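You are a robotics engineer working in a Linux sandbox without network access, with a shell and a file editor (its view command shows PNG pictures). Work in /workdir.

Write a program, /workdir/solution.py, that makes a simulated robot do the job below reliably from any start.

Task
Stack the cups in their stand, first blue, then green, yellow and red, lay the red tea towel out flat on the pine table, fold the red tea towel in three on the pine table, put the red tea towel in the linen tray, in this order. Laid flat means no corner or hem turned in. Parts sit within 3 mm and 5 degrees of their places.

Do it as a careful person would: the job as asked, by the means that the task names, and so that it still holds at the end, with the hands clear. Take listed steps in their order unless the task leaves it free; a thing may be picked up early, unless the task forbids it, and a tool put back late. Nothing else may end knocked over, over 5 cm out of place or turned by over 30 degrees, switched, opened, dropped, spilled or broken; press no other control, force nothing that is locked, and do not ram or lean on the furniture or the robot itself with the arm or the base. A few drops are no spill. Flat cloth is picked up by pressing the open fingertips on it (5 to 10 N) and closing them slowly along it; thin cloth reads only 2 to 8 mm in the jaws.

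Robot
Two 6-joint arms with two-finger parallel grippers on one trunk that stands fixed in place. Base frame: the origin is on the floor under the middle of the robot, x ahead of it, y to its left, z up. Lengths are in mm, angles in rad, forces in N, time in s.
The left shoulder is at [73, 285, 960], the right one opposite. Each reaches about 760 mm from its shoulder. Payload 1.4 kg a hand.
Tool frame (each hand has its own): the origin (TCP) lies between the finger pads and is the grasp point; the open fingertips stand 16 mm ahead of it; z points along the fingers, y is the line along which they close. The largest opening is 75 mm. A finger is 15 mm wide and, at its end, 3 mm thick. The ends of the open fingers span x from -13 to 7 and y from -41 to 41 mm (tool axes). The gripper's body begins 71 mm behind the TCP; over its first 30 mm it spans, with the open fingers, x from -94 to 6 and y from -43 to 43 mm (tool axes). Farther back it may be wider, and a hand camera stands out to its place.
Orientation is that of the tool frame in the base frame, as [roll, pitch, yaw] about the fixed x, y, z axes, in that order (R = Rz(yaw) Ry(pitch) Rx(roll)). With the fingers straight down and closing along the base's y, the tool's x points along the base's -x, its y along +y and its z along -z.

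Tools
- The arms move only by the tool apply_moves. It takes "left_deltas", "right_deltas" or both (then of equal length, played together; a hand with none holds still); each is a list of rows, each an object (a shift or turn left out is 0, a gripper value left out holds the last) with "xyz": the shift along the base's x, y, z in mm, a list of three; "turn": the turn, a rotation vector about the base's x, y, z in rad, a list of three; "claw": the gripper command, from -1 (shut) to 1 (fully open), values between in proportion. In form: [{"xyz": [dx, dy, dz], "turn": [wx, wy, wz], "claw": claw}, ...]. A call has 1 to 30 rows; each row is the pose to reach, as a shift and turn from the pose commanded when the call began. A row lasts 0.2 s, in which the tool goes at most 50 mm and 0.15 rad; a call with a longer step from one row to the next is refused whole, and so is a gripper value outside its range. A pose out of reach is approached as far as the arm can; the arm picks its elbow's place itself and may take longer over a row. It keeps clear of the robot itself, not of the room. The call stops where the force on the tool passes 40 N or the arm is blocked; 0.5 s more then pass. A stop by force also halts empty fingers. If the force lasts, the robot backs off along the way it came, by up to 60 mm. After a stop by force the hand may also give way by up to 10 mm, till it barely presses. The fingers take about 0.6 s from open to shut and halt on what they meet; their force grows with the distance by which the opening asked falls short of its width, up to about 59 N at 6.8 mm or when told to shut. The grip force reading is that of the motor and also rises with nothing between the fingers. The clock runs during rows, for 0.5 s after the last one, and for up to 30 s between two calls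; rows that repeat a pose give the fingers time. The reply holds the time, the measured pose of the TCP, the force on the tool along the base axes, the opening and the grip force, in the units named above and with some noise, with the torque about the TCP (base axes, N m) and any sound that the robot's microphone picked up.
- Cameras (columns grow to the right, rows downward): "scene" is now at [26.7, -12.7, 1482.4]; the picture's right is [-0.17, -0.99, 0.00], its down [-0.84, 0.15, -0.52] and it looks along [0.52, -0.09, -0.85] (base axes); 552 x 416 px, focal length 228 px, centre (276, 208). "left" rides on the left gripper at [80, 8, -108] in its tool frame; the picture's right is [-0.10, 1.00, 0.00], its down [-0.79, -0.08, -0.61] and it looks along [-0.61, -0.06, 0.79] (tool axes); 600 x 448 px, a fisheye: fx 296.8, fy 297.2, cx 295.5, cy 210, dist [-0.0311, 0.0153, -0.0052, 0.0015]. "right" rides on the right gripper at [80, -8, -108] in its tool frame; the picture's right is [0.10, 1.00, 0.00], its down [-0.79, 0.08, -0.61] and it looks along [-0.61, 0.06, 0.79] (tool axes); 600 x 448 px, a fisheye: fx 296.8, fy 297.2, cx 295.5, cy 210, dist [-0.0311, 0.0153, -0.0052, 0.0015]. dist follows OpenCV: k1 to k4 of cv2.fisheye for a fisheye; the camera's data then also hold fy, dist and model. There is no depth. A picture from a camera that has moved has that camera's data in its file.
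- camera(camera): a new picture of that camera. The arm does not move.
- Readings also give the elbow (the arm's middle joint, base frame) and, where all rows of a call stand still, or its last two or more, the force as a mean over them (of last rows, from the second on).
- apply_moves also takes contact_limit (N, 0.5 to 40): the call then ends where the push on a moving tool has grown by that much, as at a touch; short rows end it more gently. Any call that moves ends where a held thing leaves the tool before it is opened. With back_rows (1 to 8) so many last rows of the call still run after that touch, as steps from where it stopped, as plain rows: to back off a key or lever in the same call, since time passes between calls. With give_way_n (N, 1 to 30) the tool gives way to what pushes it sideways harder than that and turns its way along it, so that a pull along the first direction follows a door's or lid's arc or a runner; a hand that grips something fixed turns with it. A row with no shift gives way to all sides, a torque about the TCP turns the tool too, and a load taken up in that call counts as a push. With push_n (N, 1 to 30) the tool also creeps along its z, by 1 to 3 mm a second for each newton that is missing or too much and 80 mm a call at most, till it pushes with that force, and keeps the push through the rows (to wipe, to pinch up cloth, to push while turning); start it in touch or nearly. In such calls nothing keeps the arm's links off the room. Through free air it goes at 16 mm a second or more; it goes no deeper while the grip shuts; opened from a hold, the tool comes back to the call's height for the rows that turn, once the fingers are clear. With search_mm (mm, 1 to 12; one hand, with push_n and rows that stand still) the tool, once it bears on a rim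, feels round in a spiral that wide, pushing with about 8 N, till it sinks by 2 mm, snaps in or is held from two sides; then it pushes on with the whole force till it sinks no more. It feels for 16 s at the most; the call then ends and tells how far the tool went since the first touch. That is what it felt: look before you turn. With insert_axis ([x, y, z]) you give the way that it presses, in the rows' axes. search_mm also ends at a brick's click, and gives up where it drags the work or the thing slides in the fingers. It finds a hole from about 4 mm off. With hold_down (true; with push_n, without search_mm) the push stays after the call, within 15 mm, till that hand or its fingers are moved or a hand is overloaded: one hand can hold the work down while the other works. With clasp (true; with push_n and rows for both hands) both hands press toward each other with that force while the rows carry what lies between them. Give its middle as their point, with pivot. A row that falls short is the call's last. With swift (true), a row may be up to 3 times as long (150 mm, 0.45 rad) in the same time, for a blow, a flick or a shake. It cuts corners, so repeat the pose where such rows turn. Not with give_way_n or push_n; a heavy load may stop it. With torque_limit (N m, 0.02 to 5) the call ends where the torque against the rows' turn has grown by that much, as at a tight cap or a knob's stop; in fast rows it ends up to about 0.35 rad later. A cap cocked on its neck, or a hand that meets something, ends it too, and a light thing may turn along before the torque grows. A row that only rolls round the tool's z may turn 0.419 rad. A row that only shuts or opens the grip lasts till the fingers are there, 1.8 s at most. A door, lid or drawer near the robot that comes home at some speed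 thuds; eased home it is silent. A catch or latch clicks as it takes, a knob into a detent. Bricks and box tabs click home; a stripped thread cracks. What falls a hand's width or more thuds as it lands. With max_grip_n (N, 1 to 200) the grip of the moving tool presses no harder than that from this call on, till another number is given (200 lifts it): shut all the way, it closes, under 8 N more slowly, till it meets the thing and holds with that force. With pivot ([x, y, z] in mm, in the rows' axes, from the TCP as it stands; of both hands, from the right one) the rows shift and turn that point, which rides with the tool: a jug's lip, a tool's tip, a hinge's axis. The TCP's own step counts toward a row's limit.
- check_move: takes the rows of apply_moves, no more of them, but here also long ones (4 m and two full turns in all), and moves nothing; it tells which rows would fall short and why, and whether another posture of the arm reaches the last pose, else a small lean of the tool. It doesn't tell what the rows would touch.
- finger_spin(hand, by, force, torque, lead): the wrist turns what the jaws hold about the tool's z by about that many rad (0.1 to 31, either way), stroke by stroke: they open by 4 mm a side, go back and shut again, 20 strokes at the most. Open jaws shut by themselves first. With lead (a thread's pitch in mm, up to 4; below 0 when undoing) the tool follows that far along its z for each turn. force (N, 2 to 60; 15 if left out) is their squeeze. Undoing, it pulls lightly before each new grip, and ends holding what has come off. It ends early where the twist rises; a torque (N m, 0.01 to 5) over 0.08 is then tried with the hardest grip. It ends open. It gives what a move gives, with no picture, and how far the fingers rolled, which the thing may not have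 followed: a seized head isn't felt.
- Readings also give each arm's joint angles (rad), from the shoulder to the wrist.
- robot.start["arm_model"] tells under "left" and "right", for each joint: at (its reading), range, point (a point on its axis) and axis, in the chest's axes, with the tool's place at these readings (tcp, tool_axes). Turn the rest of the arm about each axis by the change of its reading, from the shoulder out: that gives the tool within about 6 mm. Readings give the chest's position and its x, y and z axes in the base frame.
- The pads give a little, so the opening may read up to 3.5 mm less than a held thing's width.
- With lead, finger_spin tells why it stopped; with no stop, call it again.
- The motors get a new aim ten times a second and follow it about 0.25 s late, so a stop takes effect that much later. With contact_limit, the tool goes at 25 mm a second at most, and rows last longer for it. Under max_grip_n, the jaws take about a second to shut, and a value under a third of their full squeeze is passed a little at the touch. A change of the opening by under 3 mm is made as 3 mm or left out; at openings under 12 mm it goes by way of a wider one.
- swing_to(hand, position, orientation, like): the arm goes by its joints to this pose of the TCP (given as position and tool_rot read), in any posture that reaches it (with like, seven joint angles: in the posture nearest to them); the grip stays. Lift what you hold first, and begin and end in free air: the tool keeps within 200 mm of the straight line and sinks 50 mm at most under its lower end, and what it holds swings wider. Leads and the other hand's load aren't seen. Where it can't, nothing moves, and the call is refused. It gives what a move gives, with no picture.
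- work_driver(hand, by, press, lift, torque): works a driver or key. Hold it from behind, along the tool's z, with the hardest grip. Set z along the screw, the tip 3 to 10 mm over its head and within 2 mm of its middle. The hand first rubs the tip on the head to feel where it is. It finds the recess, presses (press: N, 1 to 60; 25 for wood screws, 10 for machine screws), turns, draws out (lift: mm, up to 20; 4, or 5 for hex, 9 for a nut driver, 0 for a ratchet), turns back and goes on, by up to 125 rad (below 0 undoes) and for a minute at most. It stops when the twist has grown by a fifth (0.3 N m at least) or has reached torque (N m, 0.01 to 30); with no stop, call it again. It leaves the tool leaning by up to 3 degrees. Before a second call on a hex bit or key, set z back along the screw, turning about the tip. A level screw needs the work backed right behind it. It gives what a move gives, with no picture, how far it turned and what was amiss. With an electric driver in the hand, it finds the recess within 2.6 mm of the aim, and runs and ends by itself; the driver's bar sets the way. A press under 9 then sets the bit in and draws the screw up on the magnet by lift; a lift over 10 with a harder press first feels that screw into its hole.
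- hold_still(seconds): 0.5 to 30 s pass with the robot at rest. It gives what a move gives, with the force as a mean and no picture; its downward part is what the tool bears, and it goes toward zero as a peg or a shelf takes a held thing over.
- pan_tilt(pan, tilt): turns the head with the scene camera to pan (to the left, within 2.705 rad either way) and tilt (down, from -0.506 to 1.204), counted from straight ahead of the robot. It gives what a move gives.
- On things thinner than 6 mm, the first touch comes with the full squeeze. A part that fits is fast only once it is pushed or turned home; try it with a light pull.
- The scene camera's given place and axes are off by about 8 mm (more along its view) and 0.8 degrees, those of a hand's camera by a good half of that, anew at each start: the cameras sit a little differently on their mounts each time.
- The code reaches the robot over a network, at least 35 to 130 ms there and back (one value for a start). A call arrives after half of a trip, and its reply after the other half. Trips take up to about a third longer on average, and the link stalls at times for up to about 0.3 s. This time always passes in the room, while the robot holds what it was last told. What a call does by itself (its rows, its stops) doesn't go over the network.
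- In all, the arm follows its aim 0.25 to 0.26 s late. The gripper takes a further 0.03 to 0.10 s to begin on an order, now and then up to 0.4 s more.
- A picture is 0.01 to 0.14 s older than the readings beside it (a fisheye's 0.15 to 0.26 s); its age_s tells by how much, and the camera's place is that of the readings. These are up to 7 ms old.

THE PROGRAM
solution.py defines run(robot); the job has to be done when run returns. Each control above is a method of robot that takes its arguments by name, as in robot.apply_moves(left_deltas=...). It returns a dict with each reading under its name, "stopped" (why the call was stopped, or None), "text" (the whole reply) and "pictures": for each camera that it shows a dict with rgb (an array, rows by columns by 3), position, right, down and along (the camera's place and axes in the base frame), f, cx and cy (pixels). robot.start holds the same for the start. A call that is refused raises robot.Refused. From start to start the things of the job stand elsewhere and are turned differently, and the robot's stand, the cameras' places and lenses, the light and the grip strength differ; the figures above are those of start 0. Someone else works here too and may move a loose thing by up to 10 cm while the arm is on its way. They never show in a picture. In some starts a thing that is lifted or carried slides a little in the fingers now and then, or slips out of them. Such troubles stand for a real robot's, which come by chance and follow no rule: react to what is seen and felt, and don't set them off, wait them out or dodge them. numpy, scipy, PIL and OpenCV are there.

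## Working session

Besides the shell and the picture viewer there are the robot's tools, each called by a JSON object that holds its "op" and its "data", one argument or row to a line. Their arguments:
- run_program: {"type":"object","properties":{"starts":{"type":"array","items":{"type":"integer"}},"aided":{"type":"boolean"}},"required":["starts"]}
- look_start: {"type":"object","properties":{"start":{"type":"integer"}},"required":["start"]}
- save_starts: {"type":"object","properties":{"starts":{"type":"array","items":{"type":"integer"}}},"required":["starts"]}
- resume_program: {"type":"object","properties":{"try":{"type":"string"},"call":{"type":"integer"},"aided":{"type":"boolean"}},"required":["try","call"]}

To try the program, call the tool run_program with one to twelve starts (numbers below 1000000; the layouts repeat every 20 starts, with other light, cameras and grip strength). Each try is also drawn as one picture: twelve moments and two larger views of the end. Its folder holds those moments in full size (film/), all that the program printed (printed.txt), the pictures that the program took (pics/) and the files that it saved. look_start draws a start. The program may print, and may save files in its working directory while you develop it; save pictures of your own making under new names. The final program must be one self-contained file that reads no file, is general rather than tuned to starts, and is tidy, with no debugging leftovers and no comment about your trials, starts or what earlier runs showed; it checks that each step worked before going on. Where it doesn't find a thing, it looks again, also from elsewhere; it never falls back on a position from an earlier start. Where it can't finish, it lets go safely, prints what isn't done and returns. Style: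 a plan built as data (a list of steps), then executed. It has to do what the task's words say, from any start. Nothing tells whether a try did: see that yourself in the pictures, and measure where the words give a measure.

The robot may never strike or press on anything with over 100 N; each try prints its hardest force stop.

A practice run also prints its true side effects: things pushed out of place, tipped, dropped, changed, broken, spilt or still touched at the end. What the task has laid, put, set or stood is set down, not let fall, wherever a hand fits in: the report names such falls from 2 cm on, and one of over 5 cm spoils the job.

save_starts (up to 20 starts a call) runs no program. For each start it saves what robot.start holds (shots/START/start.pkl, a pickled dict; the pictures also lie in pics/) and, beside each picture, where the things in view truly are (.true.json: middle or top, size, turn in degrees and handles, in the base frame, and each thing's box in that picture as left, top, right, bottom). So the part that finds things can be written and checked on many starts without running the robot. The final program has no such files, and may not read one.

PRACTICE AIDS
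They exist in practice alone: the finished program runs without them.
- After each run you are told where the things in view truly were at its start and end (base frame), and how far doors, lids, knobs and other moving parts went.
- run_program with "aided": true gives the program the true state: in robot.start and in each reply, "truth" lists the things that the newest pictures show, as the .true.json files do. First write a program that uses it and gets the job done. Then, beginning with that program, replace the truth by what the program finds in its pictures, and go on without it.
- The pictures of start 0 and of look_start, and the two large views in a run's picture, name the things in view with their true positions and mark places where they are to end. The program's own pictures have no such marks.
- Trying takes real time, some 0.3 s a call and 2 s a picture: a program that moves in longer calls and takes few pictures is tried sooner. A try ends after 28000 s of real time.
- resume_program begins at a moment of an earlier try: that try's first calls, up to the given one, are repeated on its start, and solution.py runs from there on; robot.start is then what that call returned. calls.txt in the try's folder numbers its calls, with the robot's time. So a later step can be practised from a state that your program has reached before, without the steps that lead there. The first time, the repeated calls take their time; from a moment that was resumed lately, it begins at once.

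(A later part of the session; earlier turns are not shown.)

```bash
cd /workdir && cat src/g_worker.py src/h_cups.py
```

```text
# ---------------------------------------------------------------- looking round and getting about

SURVEY = (((300, -330, 1000), 0, 15), ((340, -290, 875), 0, 25), ((330, -300, 1120), 0, 40), ((470, -300, 990), 0, 48),
          ((390, -260, 975), 55, 20), ((370, -380, 975), -50, 15), ((300, -170, 975), 20, 0), ((255, -290, 975), 0, 0))
OUTLOOKS = ((0, 0, 0), (10, 60, 35), (-30, -50, 60))
PARK = ((250, -450, 980), -35, 12)
LIMB = 42.0 * np.array([[0, 0, -1], [0.8, 0, -0.6], [-0.8, 0, -0.6], [0, 0.8, -0.6], [0, -0.8, -0.6]])


def sided(hand, position, yaw, lean):
    """A pose given for the right hand, in degrees, or its mirror image for the left."""
    side = 1 if hand == "right" else -1
    return np.array(position, float) * [1, side, 1], tool(side * deg(yaw), deg(lean))


def shifted(pose, shift):
    return pose[0] + shift, pose[1]


def within_limits(q):
    return np.clip(q, JOINT_LOW + 0.04, JOINT_HIGH - 0.04)


def joint_line(hand, start, end):
    way = length(forward(hand, end)[0] - forward(hand, start)[0])
    return list(np.linspace(start, end, int(max(np.abs(end - start).max() / 0.11, way / 36)) + 2)[1:])


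class Worker:
    """Keeps track of the room and takes the hands through it."""

    def __init__(self, robot):
        self.rig = Rig(robot)
        self.arms = self.rig.arms
        self.room = None

    def tour(self, poses, outlook):
        """Pictures of both hands' cameras from poses that lie above everything on the table,
        moved by the outlook, and last one of the scene camera with the hands parked."""
        views = []
        for pose in [(np.add(position, outlook), yaw, lean) for position, yaw, lean in poses] + [PARK]:
            goals = {hand: within_limits(arm.solve(sided(hand, *pose))) for hand, arm in self.arms.items()}
            self.rig.follow({hand: joint_line(hand, self.arms[hand].goal, q) for hand, q in goals.items()})
            views += [self.rig.look(hand) for hand in HANDS]
        return views + [self.rig.look("scene")]

    def calibrate(self):
        """Finds the table, corrects arms and cameras against it, and takes stock of what is on it."""
        self.rig.read(self.rig.robot.pan_tilt(pan=0.0, tilt=1.02))
        for outlook in OUTLOOKS:
            views = self.tour(SURVEY, outlook)
            table = best_rectangle(views[-1], views[-1].features(), np.array([510.0, 0.0]), (420, 720), TABLE_HALF,
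                                   TABLE_Z, deg(np.arange(-8, 8.1, 1)))
            agree = self.rig.calibration.solve(views, table)
            trace("AGREE", *agree.values())
            if min(agree.values()) > 0.2:
                break
        else:
            raise Failure("the cameras do not agree on the table")
        self.room = Room(table)
        if self.take_stock(views):
            self.search(OUTLOOKS[::-1])

    def take_stock(self, views):
        """Finds all things in the views of a tour; returns the names of those that are not seen."""
        room, table = self.room, self.room.table
        room.board = find_board(views[-1], table) or room.board
        tray = first(find_tray(view, table, 0.7 if view.fisheye else 0.4) for view in views[::-1])
        room.tray = tray or room.tray
        cups = {colour: find_cup(colour, views, table) for colour in CUP_CHROMA if colour not in room.stacked}
        stand = find_stand(views, table, [cup.world(CUP_BODY) for cup in cups.values() if cup], list(room.stacked))
        if stand:
            room.move_stand(stand)
            for colour in list(cups)[:1]:
                if shows_cup(views, colour, room.seat(0, seat_height(len(room.stacked))).position):
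                    room.stacked[colour] = min(range(4), key=lambda gap: room.seat(gap, 0).axes[0, 0])
                    del cups[colour]
        room.cups = {colour: cup for colour, cup in cups.items() if cup}
        room.find_heap(views)
        for colour, cup in room.cups.items(): trace("found", colour, cup, cup.sure)
        trace("STOCK", room.stand, list(room.stacked))
        things = {"tray": tray, "stand": stand, **{colour + " cup": cup for colour, cup in cups.items()}}
        return [name for name, thing in things.items() if thing is None]

    def search(self, outlooks=OUTLOOKS):
        """Finds all things anew, looking from other places too where one of them is not seen."""
        for outlook in outlooks:
            self.park()
            missing = self.take_stock(self.tour(SURVEY[3:], outlook))
            if not missing:
                return
        raise Failure("not to be seen: " + ", ".join(missing))

    def stand_moves(self, view):
        """None if the scene camera shows the stand in its place, else the spots where it may be now."""
        room = self.room
        spots = stand_spots([view], room.table, list(room.stacked))
        trace("standspots", np.array([spot - room.stand.position for spot in spots]))
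        return None if any(length(level(spot - room.stand.position)) < 18 for spot in spots) else spots

    def all_in_place(self):
        """Whether the scene camera shows the loose cups, the heap and the stand where they are thought to be."""
        room, view = self.room, self.rig.look("scene")
        room.board = find_board(view, room.table) or room.board
        heap = room.grid[room.heap > 0] + room.heap[room.heap > 0][:, None] / 2 * UP
        return (all([shows_cup([view], colour, cup.position, 0.42) for colour, cup in room.cups.items()])
                and view.look(cloth_mask(view), heap).sum() > 0.7 * len(heap) and self.stand_moves(view) is None)

    def follow_stock(self, view):
        """Follows, with the scene camera, the tray, the board and the pile of cups."""
        room = self.room
        room.tray = find_tray(view, room.table, 0.85) or room.tray
        room.board = find_board(view, room.table) or room.board
        spots = self.stand_moves(view)
        if room.stacked and spots:
            room.move_stand(replace(room.stand, position=spots[0]))

    def body_points(self, hand, q, points):
        """World points of the hand, of what it holds (points, in tool axes) and of the forearm."""
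        elbow, wrist, centre = chain(hand, q)[0][2:5] + self.rig.calibration.shift[hand]
        arm = np.vstack([np.linspace(centre, wrist, 4), np.linspace(wrist, elbow, 10)])
        return np.vstack([carried(self.arms[hand].pose_at(q), points), (arm[:, None] + LIMB).reshape(-1, 3)])

    def fits(self, hand, pose, heights, points, gap=4.0, margin=0.07):
        """Whether the hand reaches a pose and has room there."""
        q = self.arms[hand].solve(pose)
        return joint_margin(q) > margin and self.room.clearance(heights, self.body_points(hand, q, points)) > gap

    def route(self, hand, pose, without=(), load=None, wary=True):
        """Joint track that rises, crosses as low as is clear, and comes down on the pose."""
        arm = self.arms[hand]
        heights, points = self.room.heights(without, 16.0, wary), hand_points(75.0)
        points = points if load is None else np.vstack([points, load])
        ends = arm.pose_at(arm.goal), pose
        for top in np.arange(min(end[0][2] for end in ends), 1150, 12.0):
            lifts = [[within_limits(arm.solve((at_height(position, z), axes)))
                      for z in np.linspace(position[2], max(position[2], top), int(max(top - position[2], 0) / 24) + 2)]
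                     for position, axes in ends]
            across = [lifts[0][-1]] + joint_line(hand, lifts[0][-1], lifts[1][-1])
            fine = np.linspace(across[0], across[-1], 3 * len(across))
            if all(self.room.clearance(heights, self.body_points(hand, q, points)) > 12 for q in fine):
                return lifts[0][1:] + across + lifts[1][::-1]
        raise Failure("no free way for the %s hand" % hand)

    def travel(self, hand, pose, claw=None, **options):
        if not self.rig.follow({hand: self.route(hand, pose, **options)}, None if claw is None else {hand: [claw]}):
            raise Slip("the %s hand was stopped on its way" % hand)

    def park(self, hands=HANDS):
        """Takes the open hands out of the scene camera's view of the table."""
        for _ in range(3):
            away = [hand for hand in hands if length(self.arms[hand].pose[0] - sided(hand, *PARK)[0]) > 30]
            if away:
                self.rig.follow({hand: self.route(hand, sided(hand, *PARK)) for hand in away}, {hand: [1.0] for hand in away})

    def grip(self, hand, claw):
        """Works the fingers with the arm at rest; returns the opening."""
        self.rig.call([{hand: (self.arms[hand].aim, claw)}] * 3, {})
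        return self.arms[hand].opening


# ---------------------------------------------------------------- stacking the cups

HANDLE_GRIP = np.array([45.0, 0.0, 29.0]), tool(np.pi, deg(55))
HANDLE_OPENING, RELEASE_OPENING, HANDLE_BACK, BODY_GRIP_HEIGHT = 36.0, 22.0, 26.0, 33.0
HANDLE_WIDTHS, BODY_WIDTHS = (2.5, 10.0), (47.0, 59.0)
HOVER = STAND_HEIGHT + 12


def claw_for(opening):
    return min(opening / 37.5 - 1, 1.0)


def pose_on(body, grip):
    """World pose of a grip that is given in a body's axes."""
    return body.world(grip[0]), body.axes @ grip[1]


def grip_of(body, pose):
    return body.local(pose[0]), body.axes.T @ pose[1]


def body_in(pose, grip):
    """Where a body is that a hand at this pose holds by this grip."""
    axes = pose[1] @ grip[1].T
    return Body(pose[0] - axes @ grip[0], axes)


def load_of(grip):
    return (CUP_HULL - grip[0]) @ grip[1]


def upright(cup):
    return replace(cup, position=cup.world(CUP_HEIGHT / 2 * UP) - CUP_HEIGHT / 2 * UP, axes=rot_z(cup.yaw))


class Stacker:
    """Puts cups into the stand. The wires leave room only for a cup held by its handle, so a cup
    whose handle is out of reach, or that stands in the hand's way, is first set down elsewhere."""

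    def __init__(self, worker, shift_towel, hand="right"):
        self.worker, self.rig, self.shift_towel = worker, worker.rig, shift_towel
        self.hand, self.arm = hand, worker.arms[hand]
        self.held = None

    @property
    def room(self):
        return self.worker.room

    @property
    def next_seat(self):
        return seat_height(len(self.room.stacked))

    def way_in_free(self, gap, heights):
        poses = [pose_on(self.room.seat(gap, height), HANDLE_GRIP) for height in (self.next_seat - 4, HOVER + 10)]
        poses += [shifted(pose, HANDLE_BACK * self.room.seat(gap, 0).axes[:, 0]) for pose in poses]
        return all(self.worker.fits(self.hand, pose, heights, hand_points(HANDLE_OPENING), 2.0) for pose in poses)

    def in_the_way(self, gap, colour):
        """The things that keep the hand from lowering this cup through a gap; None if it is out of reach."""
        loose, fixed = set(self.room.cups) - {colour} | {"towel"}, {"stand", colour}
        if not self.way_in_free(gap, self.room.heights(loose | fixed)):
            return None
        return [name for name in sorted(loose) if not self.way_in_free(gap, self.room.heights(loose - {name} | fixed, 12.0))]

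    def choose_gap(self, colour):
        def cost(gap):
            blocking = self.in_the_way(gap, colour)
            if blocking is None:
                return np.inf
            handle = self.room.seat(gap, 0).axes[:, 0]
            turn = abs(wrap(bearing(-handle) - bearing(self.room.stand.position - SHOULDER[self.hand])))
            unlike = any(other != gap for other in self.room.stacked.values())
            return 2 * turn + 0.5 * len(blocking) + 2 * ("towel" in blocking) + 3 * unlike

        gap = min(range(4), key=cost)
        if cost(gap) == np.inf:
            raise Failure("the stand is out of reach")
        return gap

    def handle_free(self, cup, heights):
        """Whether the hand can come at the cup's handle and lift it."""
        pose = pose_on(cup, HANDLE_GRIP)
        poses = pose, shifted(pose, HANDLE_BACK * cup.axes[:, 0]), shifted(pose, 130 * UP)
        return cup.tilt < deg(6) and all(
            self.worker.fits(self.hand, pose, heights, hand_points(HANDLE_OPENING), 5.0, 0.12) for pose in poses)

    def body_grips(self, cup, heights):
        """Grips from above that keep the fingers off the handle and have room, the best first."""
        grips = []
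        for turn, lean in product(deg([-40, -25, -10, 10, 25, 40, 130, 145, 160, 180, 200, 215, 230]), deg([0, 12, 24, 36, 45])):
            grip = BODY_GRIP_HEIGHT * UP, tool(turn, lean)
            pose = pose_on(cup, grip)
            if self.arm.reaches(shifted(pose, 55 * UP), 0.05) and self.worker.fits(self.hand, pose, heights, hand_points(75.0)):
                grips.append((lean + 0.2 * np.abs(self.arm.solve(pose)[4:]).sum(), grip))
        return [grip for _, grip in sorted(grips, key=lambda entry: entry[0])]

    def places(self, colour, gap, wary=False):
        """Ways to stand a cup flat, clear of the hand's way to the stand and with its handle free;
        the nearest first."""
        room, seat, cup = self.room, self.room.seat(gap, 0), self.room.cups[colour]
        spots = room.table.grid(20.0, 45.0).reshape(-1, 3)
        around = room.heights({colour}, 52.0, wary)[room.cells(spots)]
        if room.board:
            spots[room.board.outside(spots) < -32, 2] = BOARD_TOP
        along, aside = seat.local(spots)[:, :2].T
        free = (around <= spots[:, 2]) & (length(spots - seat.position) > 130)
        free &= (along < 0) | (along > 290) | (np.abs(aside) > 95)
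        spots = spots[free & (length(level(spots - SHOULDER[self.hand])) < 580)]
        spots, heights = spots[np.argsort(length(spots - cup.position))], room.heights({colour}, 12.0, wary)
        for turns in ((0, 25, -25), (50, -50, 75, -75)):
            for spot, turn in product(spots, deg(turns)):
                place = replace(cup, position=spot, axes=rot_z(bearing(SHOULDER[self.hand] - spot) + turn))
                if self.handle_free(place, heights):
                    yield place

    def plan_move(self, colour, gap):
        """A grip on the cup's body and a place to stand it, or None."""
        cup, heights = self.room.cups[colour], self.room.heights({colour}, 12.0)
        grips = self.body_grips(cup, heights) or self.body_grips(cup, self.room.heights({colour}, 4.0))
        for place in self.places(colour, gap) if grips else ():
            for grip in grips:
                pose = pose_on(place, grip)
                if self.arm.reaches(shifted(pose, 45 * UP), 0.07) and self.worker.fits(self.hand, pose, heights, hand_points(75.0)):
                    return grip, place
        return None

    def see_cup(self, colour, doubt, from_above=False):
        """Measures a cup anew with the hand's camera; from above, its handle too."""
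        view, old = self.rig.look(self.hand), self.room.cups[colour]
        fit = fit_cup(old, colour, view, doubt, 0.1 if doubt else 0.04)
        cup = Cup(fit.position, fit.axes, fit.match, old.votes)
        cup = cup.voted(handle_scores(fit, view)) if from_above else cup
        trace("see", colour, view, old, cup, cup.sure)
        if cup.match < 0.55:
            raise Slip("the %s cup is not where it was" % colour)
        self.room.cups[colour] = cup if cup.tilt > deg(5) else upright(cup)
        return self.room.cups[colour]

    def look_over(self, colour):
        """Looks down on a cup from several sides, till it is clear where its handle points."""
        cup, heights = self.room.cups[colour], self.room.heights((), 16.0)
        for turn in bearing(cup.position - SHOULDER[self.hand]) + deg([0, 55, -55]):
            poses = ((cup.position + 110 * UP, tool(turn, lean)) for lean in deg([0, 12, 24, 36]))
            pose = not cup.sure and first(pose for pose in poses if self.worker.fits(self.hand, pose, heights, hand_points(75.0)))
            if pose:
                self.worker.travel(self.hand, pose, 1.0)
                cup = self.see_cup(colour, 18.0, True)

    def shut(self, colour, grip, widths):
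        """Shuts the fingers on a cup and makes sure that they hold it."""
        opening = self.worker.grip(self.hand, -1.0)
        trace("shut", opening, grip[0])
        if not widths[0] < opening < widths[1]:
            raise Slip("the fingers missed the %s cup" % colour)
        self.held = colour, grip, widths

    def let_go(self):
        """Opens the hand and takes it up; a leaning hand first backs off."""
        self.held = None
        self.worker.grip(self.hand, max(self.arm.claw, claw_for(self.arm.opening + 30)))
        pose = self.arm.pose
        if pose[1][2, 2] > -np.cos(deg(48)):
            pose = shifted(pose, -HANDLE_BACK * unit(level(pose[1][:, 2])))
        self.rig.move(self.hand, pose, shifted(pose, 55 * UP), step=14.0)

    def set_down(self, place, hover):
        """Carries the held cup low to a place, and stands it there."""
        colour, grip, _ = self.held
        pose = pose_on(place, grip)
        self.worker.travel(self.hand, shifted(pose, hover * UP), without={colour}, load=load_of(grip), wary=hover > 30)
        self.room.cups[colour] = place
        self.rig.move(self.hand, shifted(pose, -3 * UP), step=7.0, free=False)
        trace("down", self.arm.opening, self.arm.pose[0] - pose[0])
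        self.let_go()

    def clear(self):
        """Stands a cup that is still held on a free spot, and takes the hand away."""
        if self.held and self.held[2][0] < self.arm.opening < self.held[2][1]:
            colour, _, widths = self.held
            gap = min(range(4), key=lambda gap: self.room.seat(gap, 0).axes[0, 0])
            place = widths == HANDLE_WIDTHS and first(self.places(colour, gap, wary=True))
            try:
                self.set_down(place or upright(self.room.cups[colour]), 45.0)
            except Slip:
                self.let_go()
        elif self.arm.claw < 0:
            self.let_go()
        self.worker.park()

    def move_cup(self, colour, grip, place):
        planned = self.room.cups[colour]
        self.worker.travel(self.hand, shifted(pose_on(planned, grip), 55 * UP), 1.0)
        cup = self.see_cup(colour, 12.0, True)
        if abs(wrap(cup.yaw - planned.yaw)) > deg(12):
            return
        pose = pose_on(cup, grip)
        if not self.rig.move(self.hand, shifted(pose, 40 * UP), pose, step=14.0):
            raise Slip("the hand was stopped over the %s cup" % colour)
        self.rig.settle(self.hand, 2.5, 1)
        self.shut(colour, grip_of(cup, self.arm.pose), BODY_WIDTHS)
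        self.set_down(replace(place, votes=cup.votes), 22.0)
        self.see_cup(colour, 10.0, True)

    def take_handle(self, colour):
        """Pinches the cup's handle and lifts it."""
        def before(cup):
            return shifted(pose_on(upright(cup), HANDLE_GRIP), HANDLE_BACK * heading(cup.yaw))

        self.worker.travel(self.hand, shifted(before(self.room.cups[colour]), 115 * UP), 1.0)
        pose = before(self.see_cup(colour, 12.0))
        self.rig.move(self.hand, shifted(pose, 80 * UP), pose, step=20.0, claw=claw_for(HANDLE_OPENING))
        cup = upright(self.see_cup(colour, 0.0))
        self.rig.move(self.hand, pose_on(cup, HANDLE_GRIP), step=8.0)
        self.rig.settle(self.hand, 2.0, 2)
        self.shut(colour, (cup.local(self.arm.pose[0]) * [1, 0, 1], HANDLE_GRIP[1]), HANDLE_WIDTHS)
        self.rig.move(self.hand, shifted(self.arm.pose, 30 * UP), step=10.0)

    def see_held(self, view):
        """The held cup as the picture shows it, for it may have slid or tipped in the fingers."""
        colour, (point, axes), _ = self.held
        fits = []
        for pitch in deg([0, 9, -9, 20, -20]):
            guess = body_in(view.tool, (point, rot([0, pitch, 0]) @ axes))
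            fits.append(fit_body(guess, np.r_[2.5, 1.5, 2.0, 0.03, 0.05, 1e-4], [view], cup_marks(colour), (6.0, 3.0, 1.5), point))
            if fits[-1].match > 0.85:
                break
        cup = max(fits, key=lambda fit: fit.match)
        tipped = length(turn_of(grip_of(cup, view.tool)[1] @ axes.T))
        trace("held", cup.match, grip_of(cup, view.tool)[0], np.degrees(turn_of(grip_of(cup, view.tool)[1] @ axes.T)), len(fits))
        if cup.match < 0.5 or tipped > deg(8):
            raise Slip("the %s cup has slipped in the fingers" % colour)
        return cup

    def see_stand(self, view, held, gap, doubt):
        """Measures the stand by its wires; returns how far off it was. With cups in it the picture
        tells little about its distance."""
        pile, seat = list(self.room.pile().items()), self.room.seat(gap, 0)
        hidden = [held.world(CUP_BODY)] + [cup.world(CUP_MOUTH) for _, cup in pile[-1:]]
        shifts = box(np.arange(-doubt, doubt + 0.1, 1.5), np.arange(-doubt, doubt + 0.1, 0.5), [0])
        stand = fit_wires(seat, [view], hidden, shifts, deg([0.0] if pile else np.arange(-5, 5.1, 1.25)))
        off = seat.local(stand.position)
        trace("both", "", view, held, held, self.room.stand, stand, off)
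        gone = any(shows_cup([view], colour, cup.position) is False for colour, cup in pile[-1:])
        if gone or stand.match < 0.17 or abs(off[1]) > 7:
            raise Slip("the stand is not where it was")
        change = [np.clip(off[0] / 2, -2, 2), off[1], 0] if pile else off
        self.room.stand = Body(seat.world(change), stand.axes @ rot_z(-gap * np.pi / 2))
        return length(off)

    def insert(self, gap):
        """Lowers the held cup between the wires on to its seat, lets go, and looks whether it sits there."""
        def over(height, back=0.0):
            seat = self.room.seat(gap, height)
            return shifted(pose_on(seat, grip), back * seat.axes[:, 0])

        (colour, grip, _), lowest = self.held, self.next_seat
        self.worker.travel(self.hand, over(HOVER + 10), without={colour}, load=load_of(grip))
        for doubt in (9.0, 6.0, 3.0):
            view = self.rig.look(self.hand)
            held = self.see_held(view)
            off = self.see_stand(view, held, gap, doubt)
            grip = grip_of(held, view.tool)
            miss = self.room.seat(gap, 0).local(held.position)[:2]
            self.rig.move(self.hand, over(HOVER), step=8.0)
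            if off < 3.5 and length(miss) < 3.5:
                break
        for height in sorted({max(HOVER - 40, lowest + 11), lowest + 11, lowest}, reverse=True):
            moved = self.rig.move(self.hand, over(height), step=9.0 if height > lowest else 4.0, free=height > lowest)
            if moved and height == lowest + 11:
                self.rig.settle(self.hand, 1.5, 2)
            miss = self.room.seat(gap, height).local(body_in(self.arm.pose, grip).position)
            trace("lower", height, miss, self.arm.force)
            if not moved or length(miss) > 7.5 or self.arm.opening < HANDLE_WIDTHS[0]:
                self.rig.move(self.hand, over(HOVER + 10), step=9.0, free=False)
                raise Slip("the %s cup does not go into the stand" % colour)
        self.held = None
        self.worker.grip(self.hand, claw_for(RELEASE_OPENING))
        self.rig.move(self.hand, over(lowest, HANDLE_BACK), over(lowest + 60, HANDLE_BACK + 20), step=12.0)
        view, seat = self.rig.look(self.hand), self.room.seat(gap, lowest)
        cup = fit_cup(seat, colour, view, 0.0, 0.04)
        trace("see", colour, view, seat, cup, seat.local(cup.position))
        self.rig.move(self.hand, over(HOVER + 10, HANDLE_BACK + 20), step=20.0, claw=1.0)
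        if cup.match < 0.35 or abs(cup.position[2] - seat.position[2]) > 5:
            raise Slip("the %s cup is not seen on its seat" % colour)
        self.room.stacked[colour] = gap
        del self.room.cups[colour]

    def advance(self, colour):
        """Does the next thing that brings this cup into the stand."""
        gap = self.choose_gap(colour)
        blocking = self.in_the_way(gap, colour)
        name = "towel" if "towel" in blocking else (blocking + [colour])[0]
        trace("ADVANCE", colour, gap, blocking)
        if name != "towel":
            self.look_over(name)
        if name == colour and self.handle_free(self.room.cups[colour], self.room.heights({colour})):
            self.take_handle(colour)
            self.insert(gap)
            return
        move = name != "towel" and self.plan_move(name, gap)
        if move:
            self.move_cup(name, *move)
        else:
            self.worker.park()
            self.shift_towel()

    def stack(self, colour):
        for _ in range(14):
            self.worker.park()
            if colour not in self.room.stacked and not self.worker.all_in_place():
                self.worker.search()
            try:
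                if colour not in self.room.stacked:
                    self.advance(colour)
            except Slip as slip:
                trace("SLIP", slip)
                self.clear()
                self.worker.search()
            if colour in self.room.stacked:
                return
        raise Failure("the %s cup could not be stacked" % colour)
```

```bash
cd /workdir && cat src/i_pinching.py src/j_outline.py src/l_plan.py
```

```text
# ---------------------------------------------------------------- handling cloth

OTHER = {"left": "right", "right": "left"}
SIDE = {"left": 1, "right": -1}
FINGER_END = np.array([2.0, 0.0, 16.0])
TOUCH_Z = TABLE_Z + 6
JOINT_STIFFNESS = 1000 * np.array([80.0, 80.0, 80.0, 10.0, 10.0, 10.0])
HELD_OPENING, EASY_ELBOW = 0.8, 1.1
POSTURES = sorted((0.8 * toe ** 2 + lean ** 2, toe, lean)
                  for toe, lean in product(deg(np.arange(-96, 97, 6)), deg(np.arange(-24, 118, 3))))
PINCH_POSTURES = [(cost, toe, lean) for cost, toe, lean in POSTURES if abs(toe) < deg(55) and lean < deg(64)]


class Spot(NamedTuple):
    """A place for the fingertips. They close across the heading yaw; tilt swings them ahead of the robot."""
    point: np.ndarray
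    yaw: float = 0.0
    tilt: float = 0.0

    def at(self, height):
        return self._replace(point=at_height(self.point, TOUCH_Z + height))

    def by(self, shift):
        return self._replace(point=self.point + shift)


def abreast(middle, span, yaw=0.0, toe=0.0, turn=0.0):
    """Spots for both hands side by side, facing yaw; each hand toes in, and both turn, by the angles given."""
    across = heading(yaw + np.pi / 2)
    return {hand: Spot(middle + SIDE[hand] * span / 2 * across, yaw + turn - SIDE[hand] * toe) for hand in HANDS}


def elbow_room(hand, spots):
    """The way to the other hand, and how far this one may reach out along it."""
    if OTHER[hand] not in spots:
        return UP, np.inf
    gap = level(spots[OTHER[hand]].point - spots[hand].point)
    own, other = (hand_points(50.0) @ tool(spots[name].yaw).T @ unit(gap) for name in (hand, OTHER[hand]))
    return unit(gap), (length(gap) + own.max() + other.min()) / 2 - 9


class Pincher:
    """Takes hold of cloth and moves it."""

    def __init__(self, worker):
        self.worker, self.rig, self.arms = worker, worker.rig, worker.arms
        self.spots, self.holders = {}, set()
        self.heights = None

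    def mind_room(self):
        self.heights = self.worker.room.heights({"towel"}, 8.0)
        self.heights[self.heights <= BOARD_TOP] = TABLE_Z - 8

    def posture(self, hand, spots, postures=POSTURES, margin=0.07):
        """Joint angles that put the fingertips on the hand's spot: as upright and as true to its heading
        as the room, the other hand and an easy bend of the elbow allow. None if there are none."""
        point, yaw, tilt = spots[hand]
        way, room = elbow_room(hand, spots)
        points, least, best = hand_points(50.0), np.inf, None
        for cost, toe, lean in postures:
            if cost > least:
                break
            axes = rot([0, -tilt, 0]) @ tool(yaw + toe, lean)
            pose = point - axes @ FINGER_END + 5 * abs(np.sin(lean)) * UP, axes
            q = self.arms[hand].solve(pose)
            cost += 4 * max(EASY_ELBOW - q[2], 0) ** 2
            if (cost < least and joint_margin(q) > margin and ((carried(pose, points) - point) @ way).max() < room
                    and self.worker.fits(hand, pose, self.heights, points, 2.0, margin)):
                least, best = cost, q
        return best

    def can_pinch(self, hand, spots):
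        return self.posture(hand, {**self.spots, **spots}, PINCH_POSTURES) is not None

    def on_floor(self, spot):
        return spot.at(self.worker.room.floor(spot.point) - TABLE_Z)

    def fingertips(self, hand):
        return carried(self.arms[hand].pose, FINGER_END)

    def joints(self, hand):
        """Joint angles for the hand's spot, or for one a little above it."""
        for rise in (0, 10, 20, 45):
            q = self.posture(hand, {**self.spots, hand: self.spots[hand].by(rise * UP)})
            if q is not None:
                return q
        raise Slip("the %s hand cannot reach %s" % (hand, np.round(self.spots[hand].point)))

    def glide(self, *stages, step=22.0, opening=None, free=True):
        """Takes the fingertips along straight lines through the stages, each a spot for every hand."""
        tracks, before = {hand: [self.arms[hand].goal] for hand in stages[0]}, dict(self.spots)
        try:
            for stage in stages:
                parts = int(max(length(spot.point - self.spots[hand].point) for hand, spot in stage.items()) / 45) + 1
                first = dict(self.spots)
                for share in np.linspace(0, 1, parts + 1)[1:]:
                    self.spots.update({hand: Spot(*(a + share * (b - a) for a, b in zip(first[hand], spot)))
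                                       for hand, spot in stage.items()})
                    goals = {hand: self.joints(hand) for hand in stage}
                    rows = max(max(length(forward(hand, q)[0] - forward(hand, tracks[hand][-1])[0]) / step,
                                   np.abs(q - tracks[hand][-1]).max() / (0.006 * step)) for hand, q in goals.items())
                    for hand, q in goals.items():
                        tracks[hand] += list(np.linspace(tracks[hand][-1], q, max(round(rows), 1) + 1)[1:])
        except Slip:
            self.spots = before
            raise
        claws = None if opening is None else {hand: [claw_for(opening)] for hand in tracks}
        done = self.rig.follow({hand: track[1:] for hand, track in tracks.items()}, claws, free)
        if not done:
            self.spots.update({hand: self.spots[hand]._replace(point=self.fingertips(hand)) for hand in tracks})
        return done

    def carry(self, *stages, step=20.0):
        """A glide during which the cloth has to stay in the fingers."""
        for _ in range(3):
            done = self.glide(*stages, step=step, free=False)
            if self.holding(self.holders) != self.holders:
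                break
            if done:
                return
            hand = min(stages[0])
            stages = stages[np.argmin([length(stage[hand].point - self.spots[hand].point) for stage in stages]):]
        raise Slip("the towel slipped")

    def moved(self, hands, shift):
        return {hand: self.spots[hand].by(shift) for hand in hands}

    def hover(self, spots):
        """Brings the open hands to where their fingers point at the spots from a little way off."""
        self.spots.update({hand: spot.by(10 * UP) for hand, spot in spots.items()})
        poses = {hand: self.arms[hand].pose_at(self.joints(hand)) for hand in spots}
        poses = {hand: shifted(pose, 10 * UP - 85 * pose[1][:, 2]) for hand, pose in poses.items()}
        self.spots.update({hand: spots[hand]._replace(point=carried(pose, FINGER_END)) for hand, pose in poses.items()})
        self.rig.follow({hand: self.worker.route(hand, pose) for hand, pose in poses.items()}, {hand: [1.0] for hand in spots})

    def bear(self, hand, force, shifts):
        """Joint aims that take the goal through the shifts and press the fingertips down without
        letting them slide."""
        arm = self.arms[hand]
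        track = [arm.solve(shifted(arm.pose_at(arm.goal), shift)) for shift in shifts]
        arm.goal = track[-1]
        give = jacobian(hand, arm.goal)[:3].T @ -UP / JOINT_STIFFNESS
        return [aim + part * give for aim, part in zip(arm.aims(track)[0], np.broadcast_to(force, len(track)))]

    def press(self, hands, force):
        """Presses the fingertips down on their spots, going deeper till the table is felt."""
        for hand in hands:
            self.arms[hand].goal = self.joints(hand)
        done = self.rig.send({hand: self.bear(hand, force * np.linspace(0, 1, 4), np.zeros((4, 3))) for hand in hands})
        for _ in range(3):
            hands = [hand for hand in hands if self.arms[hand].force[2] < 0.55 * force]
            if not done or not hands:
                break
            done = self.rig.send({hand: self.bear(hand, force, [-3.5 * UP]) for hand in hands})
        return done

    def stroke(self, shifts, force, *openings):
        """Moves the pressing fingertips along the cloth, a row for each opening."""
        shares = np.linspace(0, 1, len(openings) + 1)[1:, None]
        self.spots.update({hand: self.spots[hand].by(shift) for hand, shift in shifts.items()})
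        return self.rig.send({hand: self.bear(hand, force, shares * shift) for hand, shift in shifts.items()},
                             {hand: [claw_for(opening) for opening in openings] for hand in shifts})

    def work_fingers(self, hands, *openings):
        return self.rig.call([{hand: (self.arms[hand].aim, claw_for(opening)) for hand in hands} for opening in openings], {})

    def pinch(self, spots, opening, force, feeds=None):
        """Presses the fingertips on the cloth, shuts them and lifts them a little. While it shuts,
        a hand moves along its feed, so that one finger leaves the cloth under it where it is."""
        self.glide({hand: spot.by(55 * UP) for hand, spot in spots.items()}, opening=opening)
        pressed = self.glide({hand: spot.by(8 * UP) for hand, spot in spots.items()}, step=13.0, free=False)
        self.spots.update(spots)
        pressed = self.press(spots, force if pressed else force / 2)
        trace("pressed", *[err(self.rig, hand) for hand in spots])
        if not (pressed and feeds and self.stroke({hand: feeds[hand] * opening / 2 for hand in spots}, force, 0.0, 0.0)):
            self.work_fingers(spots, 0.0)
        trace("pinched", *[err(self.rig, hand) for hand in spots])
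        for _ in range(2):
            if self.glide({hand: self.spots[hand].at(30) for hand in spots}, step=12.0, free=False):
                break
        self.holders |= self.holding(spots)
        for hand in spots: trace("PINCH", hand, opening, force, bool(feeds), "roll %.0f lean %.0f elbow %.2f" % (np.degrees(self.arms[hand].q[5]), np.degrees(np.arccos(-self.arms[hand].pose[1][2, 2])), self.arms[hand].q[2]), self.arms[hand].opening)

    def holding(self, hands):
        return {hand for hand in hands if self.arms[hand].opening > HELD_OPENING}

    def rise(self, hands):
        self.holders -= set(hands)
        self.glide(self.moved(hands, 25 * UP), self.moved(hands, 90 * UP), step=18.0, free=False)

    def let_go(self, hands, opening=40.0):
        self.work_fingers(hands, opening / 2, opening)
        self.rise(hands)

    def smooth_out(self, ways, opening, force):
        """Lets go with the fingertips on the table, so that the outer finger draws the pleat out."""
        self.spots.update({hand: self.on_floor(self.spots[hand]) for hand in ways})
        self.press(ways, force)
        trace("smooth", *[err(self.rig, hand) for hand in ways])
        openings = np.linspace(0, opening, 5)
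        if not self.stroke({hand: way * opening / 2 for hand, way in ways.items()}, force, *openings[1:]):
            self.work_fingers(ways, opening)
        trace("smoothed", *[err(self.rig, hand) for hand in ways])
        self.rise(ways)

    def park(self, hands=HANDS):
        self.spots = {hand: spot for hand, spot in self.spots.items() if hand not in hands}
        self.worker.park(hands)

    def span(self):
        return length(self.spots["left"].point - self.spots["right"].point)

    def stretch(self, most):
        """Parts the hands till the cloth between them pulls; returns how far apart they then are."""
        while True:
            across = unit(self.spots["left"].point - self.spots["right"].point)
            apart = length(self.fingertips("left") - self.fingertips("right"))
            trace("stretch", self.span(), apart, self.arms["left"].opening, self.arms["right"].opening)
            if self.span() - apart > 14 or self.span() > most:
                return apart
            self.carry({hand: self.spots[hand].by(13 * SIDE[hand] * across) for hand in HANDS}, step=14.0)


# ---------------------------------------------------------------- the towel as it lies

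TOWEL_HALF = np.array([225.0, 150.0])
CLOTH_Z, PLAN_STEP, BORDER_STEP = TABLE_Z + 2, 2.0, 3.0


def disc(radius):
    size = 2 * int(round(radius / PLAN_STEP)) + 1
    return cv2.getStructuringElement(cv2.MORPH_ELLIPSE, (size, size))


class Outline:
    """The towel from above, as one picture shows it. size is the share of its full area that it covers."""

    def __init__(self, view, area, hidden=()):
        self.grid = area.grid(PLAN_STEP)
        seen = view.look(clear_of(view, hidden), self.grid) > 0.99
        red = blur(view.look(redness(view).astype(np.float32), self.grid), 0.7) * seen
        red = red > np.clip(0.27 * np.percentile(red, 99), 0.09, 0.22)
        solid = cv2.morphologyEx(red.astype(np.uint8), cv2.MORPH_OPEN, disc(2))
        self.mask = largest(cv2.morphologyEx(solid, cv2.MORPH_CLOSE, disc(12)))
        self.size = self.mask.sum() * PLAN_STEP ** 2 / (4 * TOWEL_HALF.prod())
        self.points = self.grid[self.mask]
        self.border = self.trace_border() if self.size > 0.004 else None

    def trace_border(self):
        cells = max(cv2.findContours(self.mask.astype(np.uint8), cv2.RETR_EXTERNAL, cv2.CHAIN_APPROX_NONE)[0], key=len)[:, 0]
        points = ndimage.gaussian_filter1d(self.grid[cells[:, 1], cells[:, 0]], 1.0, 0, mode="wrap")
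        way = np.r_[0, np.cumsum(length(np.diff(points, axis=0)))]
        return np.array([np.interp(np.arange(0, way[-1], BORDER_STEP), way, values) for values in points.T]).T

    def extreme(self, way, near=None, reach=50.0):
        """The point of the border that lies farthest along a way, of those near a point; or None."""
        border = self.border if near is None else self.border[length(level(self.border - near)) < reach]
        if not len(border):
            return None
        depth = border @ way
        return border[depth > depth.max() - 1.5].mean(0)

    def around(self, point, radius=60.0):
        return self.points[length(level(self.points - point)) < radius]

    def angle(self, tip, radius=60.0):
        """The angle that the cloth fills round a point of the border."""
        return 2 * len(self.around(tip, radius)) * (PLAN_STEP / radius) ** 2

    def inmost(self):
        """Points of the towel, those deepest within its outline first."""
        depth = ndimage.distance_transform_edt(self.mask)[::6, ::6]
        return self.grid[::6, ::6][depth > 0][np.argsort(-depth[depth > 0])]

    def rectangle(self):
        """The smallest rectangle round the towel, its x along the side that points ahead."""
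        centre, sides, angle = cv2.minAreaRect(self.border[:, :2].astype(np.float32))
        quarters = int(round(angle / 90))
        return Slab(np.array(centre), deg(angle - 90 * quarters), np.roll(sides, quarters) / 2 + PLAN_STEP / 2, CLOTH_Z)

    def shortfall(self, half):
        """How far the border is from a rectangle of the given size, where it is so most."""
        fitted = self.rectangle()
        rim = Slab(fitted.centre, fitted.yaw, half, CLOTH_Z)
        gaps = cdist(rim.world(rim.rim(4.0, 0.0)[0]), self.border)
        return float(max(gaps.min(1).max(), gaps.min(0).max()))


# ---------------------------------------------------------------- the plan

class Step(NamedTuple):
    """A part of the job. Its action checks its own result. After a mishap, clear sets down what is
    held and takes the hands away; redo names the step from which the work can be taken up again."""
    name: str
    action: Callable
    clear: Callable = None
    redo: str = None


def make_plan(worker):
    launderer = Launderer(worker)
    stacker = Stacker(worker, launderer.shift_aside)
    spread = "lay the towel out flat"
    return [Step("find the things on the table", worker.calibrate),
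            *[Step("stack the %s cup" % colour, partial(stacker.stack, colour), stacker.clear) for colour in CUP_CHROMA],
            Step(spread, launderer.spread, launderer.put_down),
            Step("fold the towel in three", launderer.fold, launderer.put_down, spread),
            Step("put the towel in the tray", launderer.put_away, launderer.put_down, spread)]


def attempt(name, action):
    """Does an action; returns what went wrong, or None."""
    try:
        action()
    except Exception as trouble:
        print("Could not %s: %s" % (name, trouble))
        trace("TROUBLE", name, trouble, "" if isinstance(trouble, Failure) else _tb.format_exc())
        return trouble
    trace("DONE", name)
    return None


def execute(plan, setbacks=4):
    """Does the steps in their order; returns the names of those that are left undone."""
    names, index = [step.name for step in plan], 0
    while index < len(plan):
        step = plan[index]
        trouble = attempt(step.name, step.action)
        if trouble is None:
            index += 1
            continue
        stuck = step.clear and attempt("clear the hands", step.clear)
        if stuck or not (isinstance(trouble, Slip) and step.redo and setbacks):
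            break
        index, setbacks = names.index(step.redo), setbacks - 1
    return names[index:]


def run(robot):
    undone = execute(make_plan(Worker(robot)))
    print("Not done: " + "; ".join(undone) if undone else "The job is done.")
```

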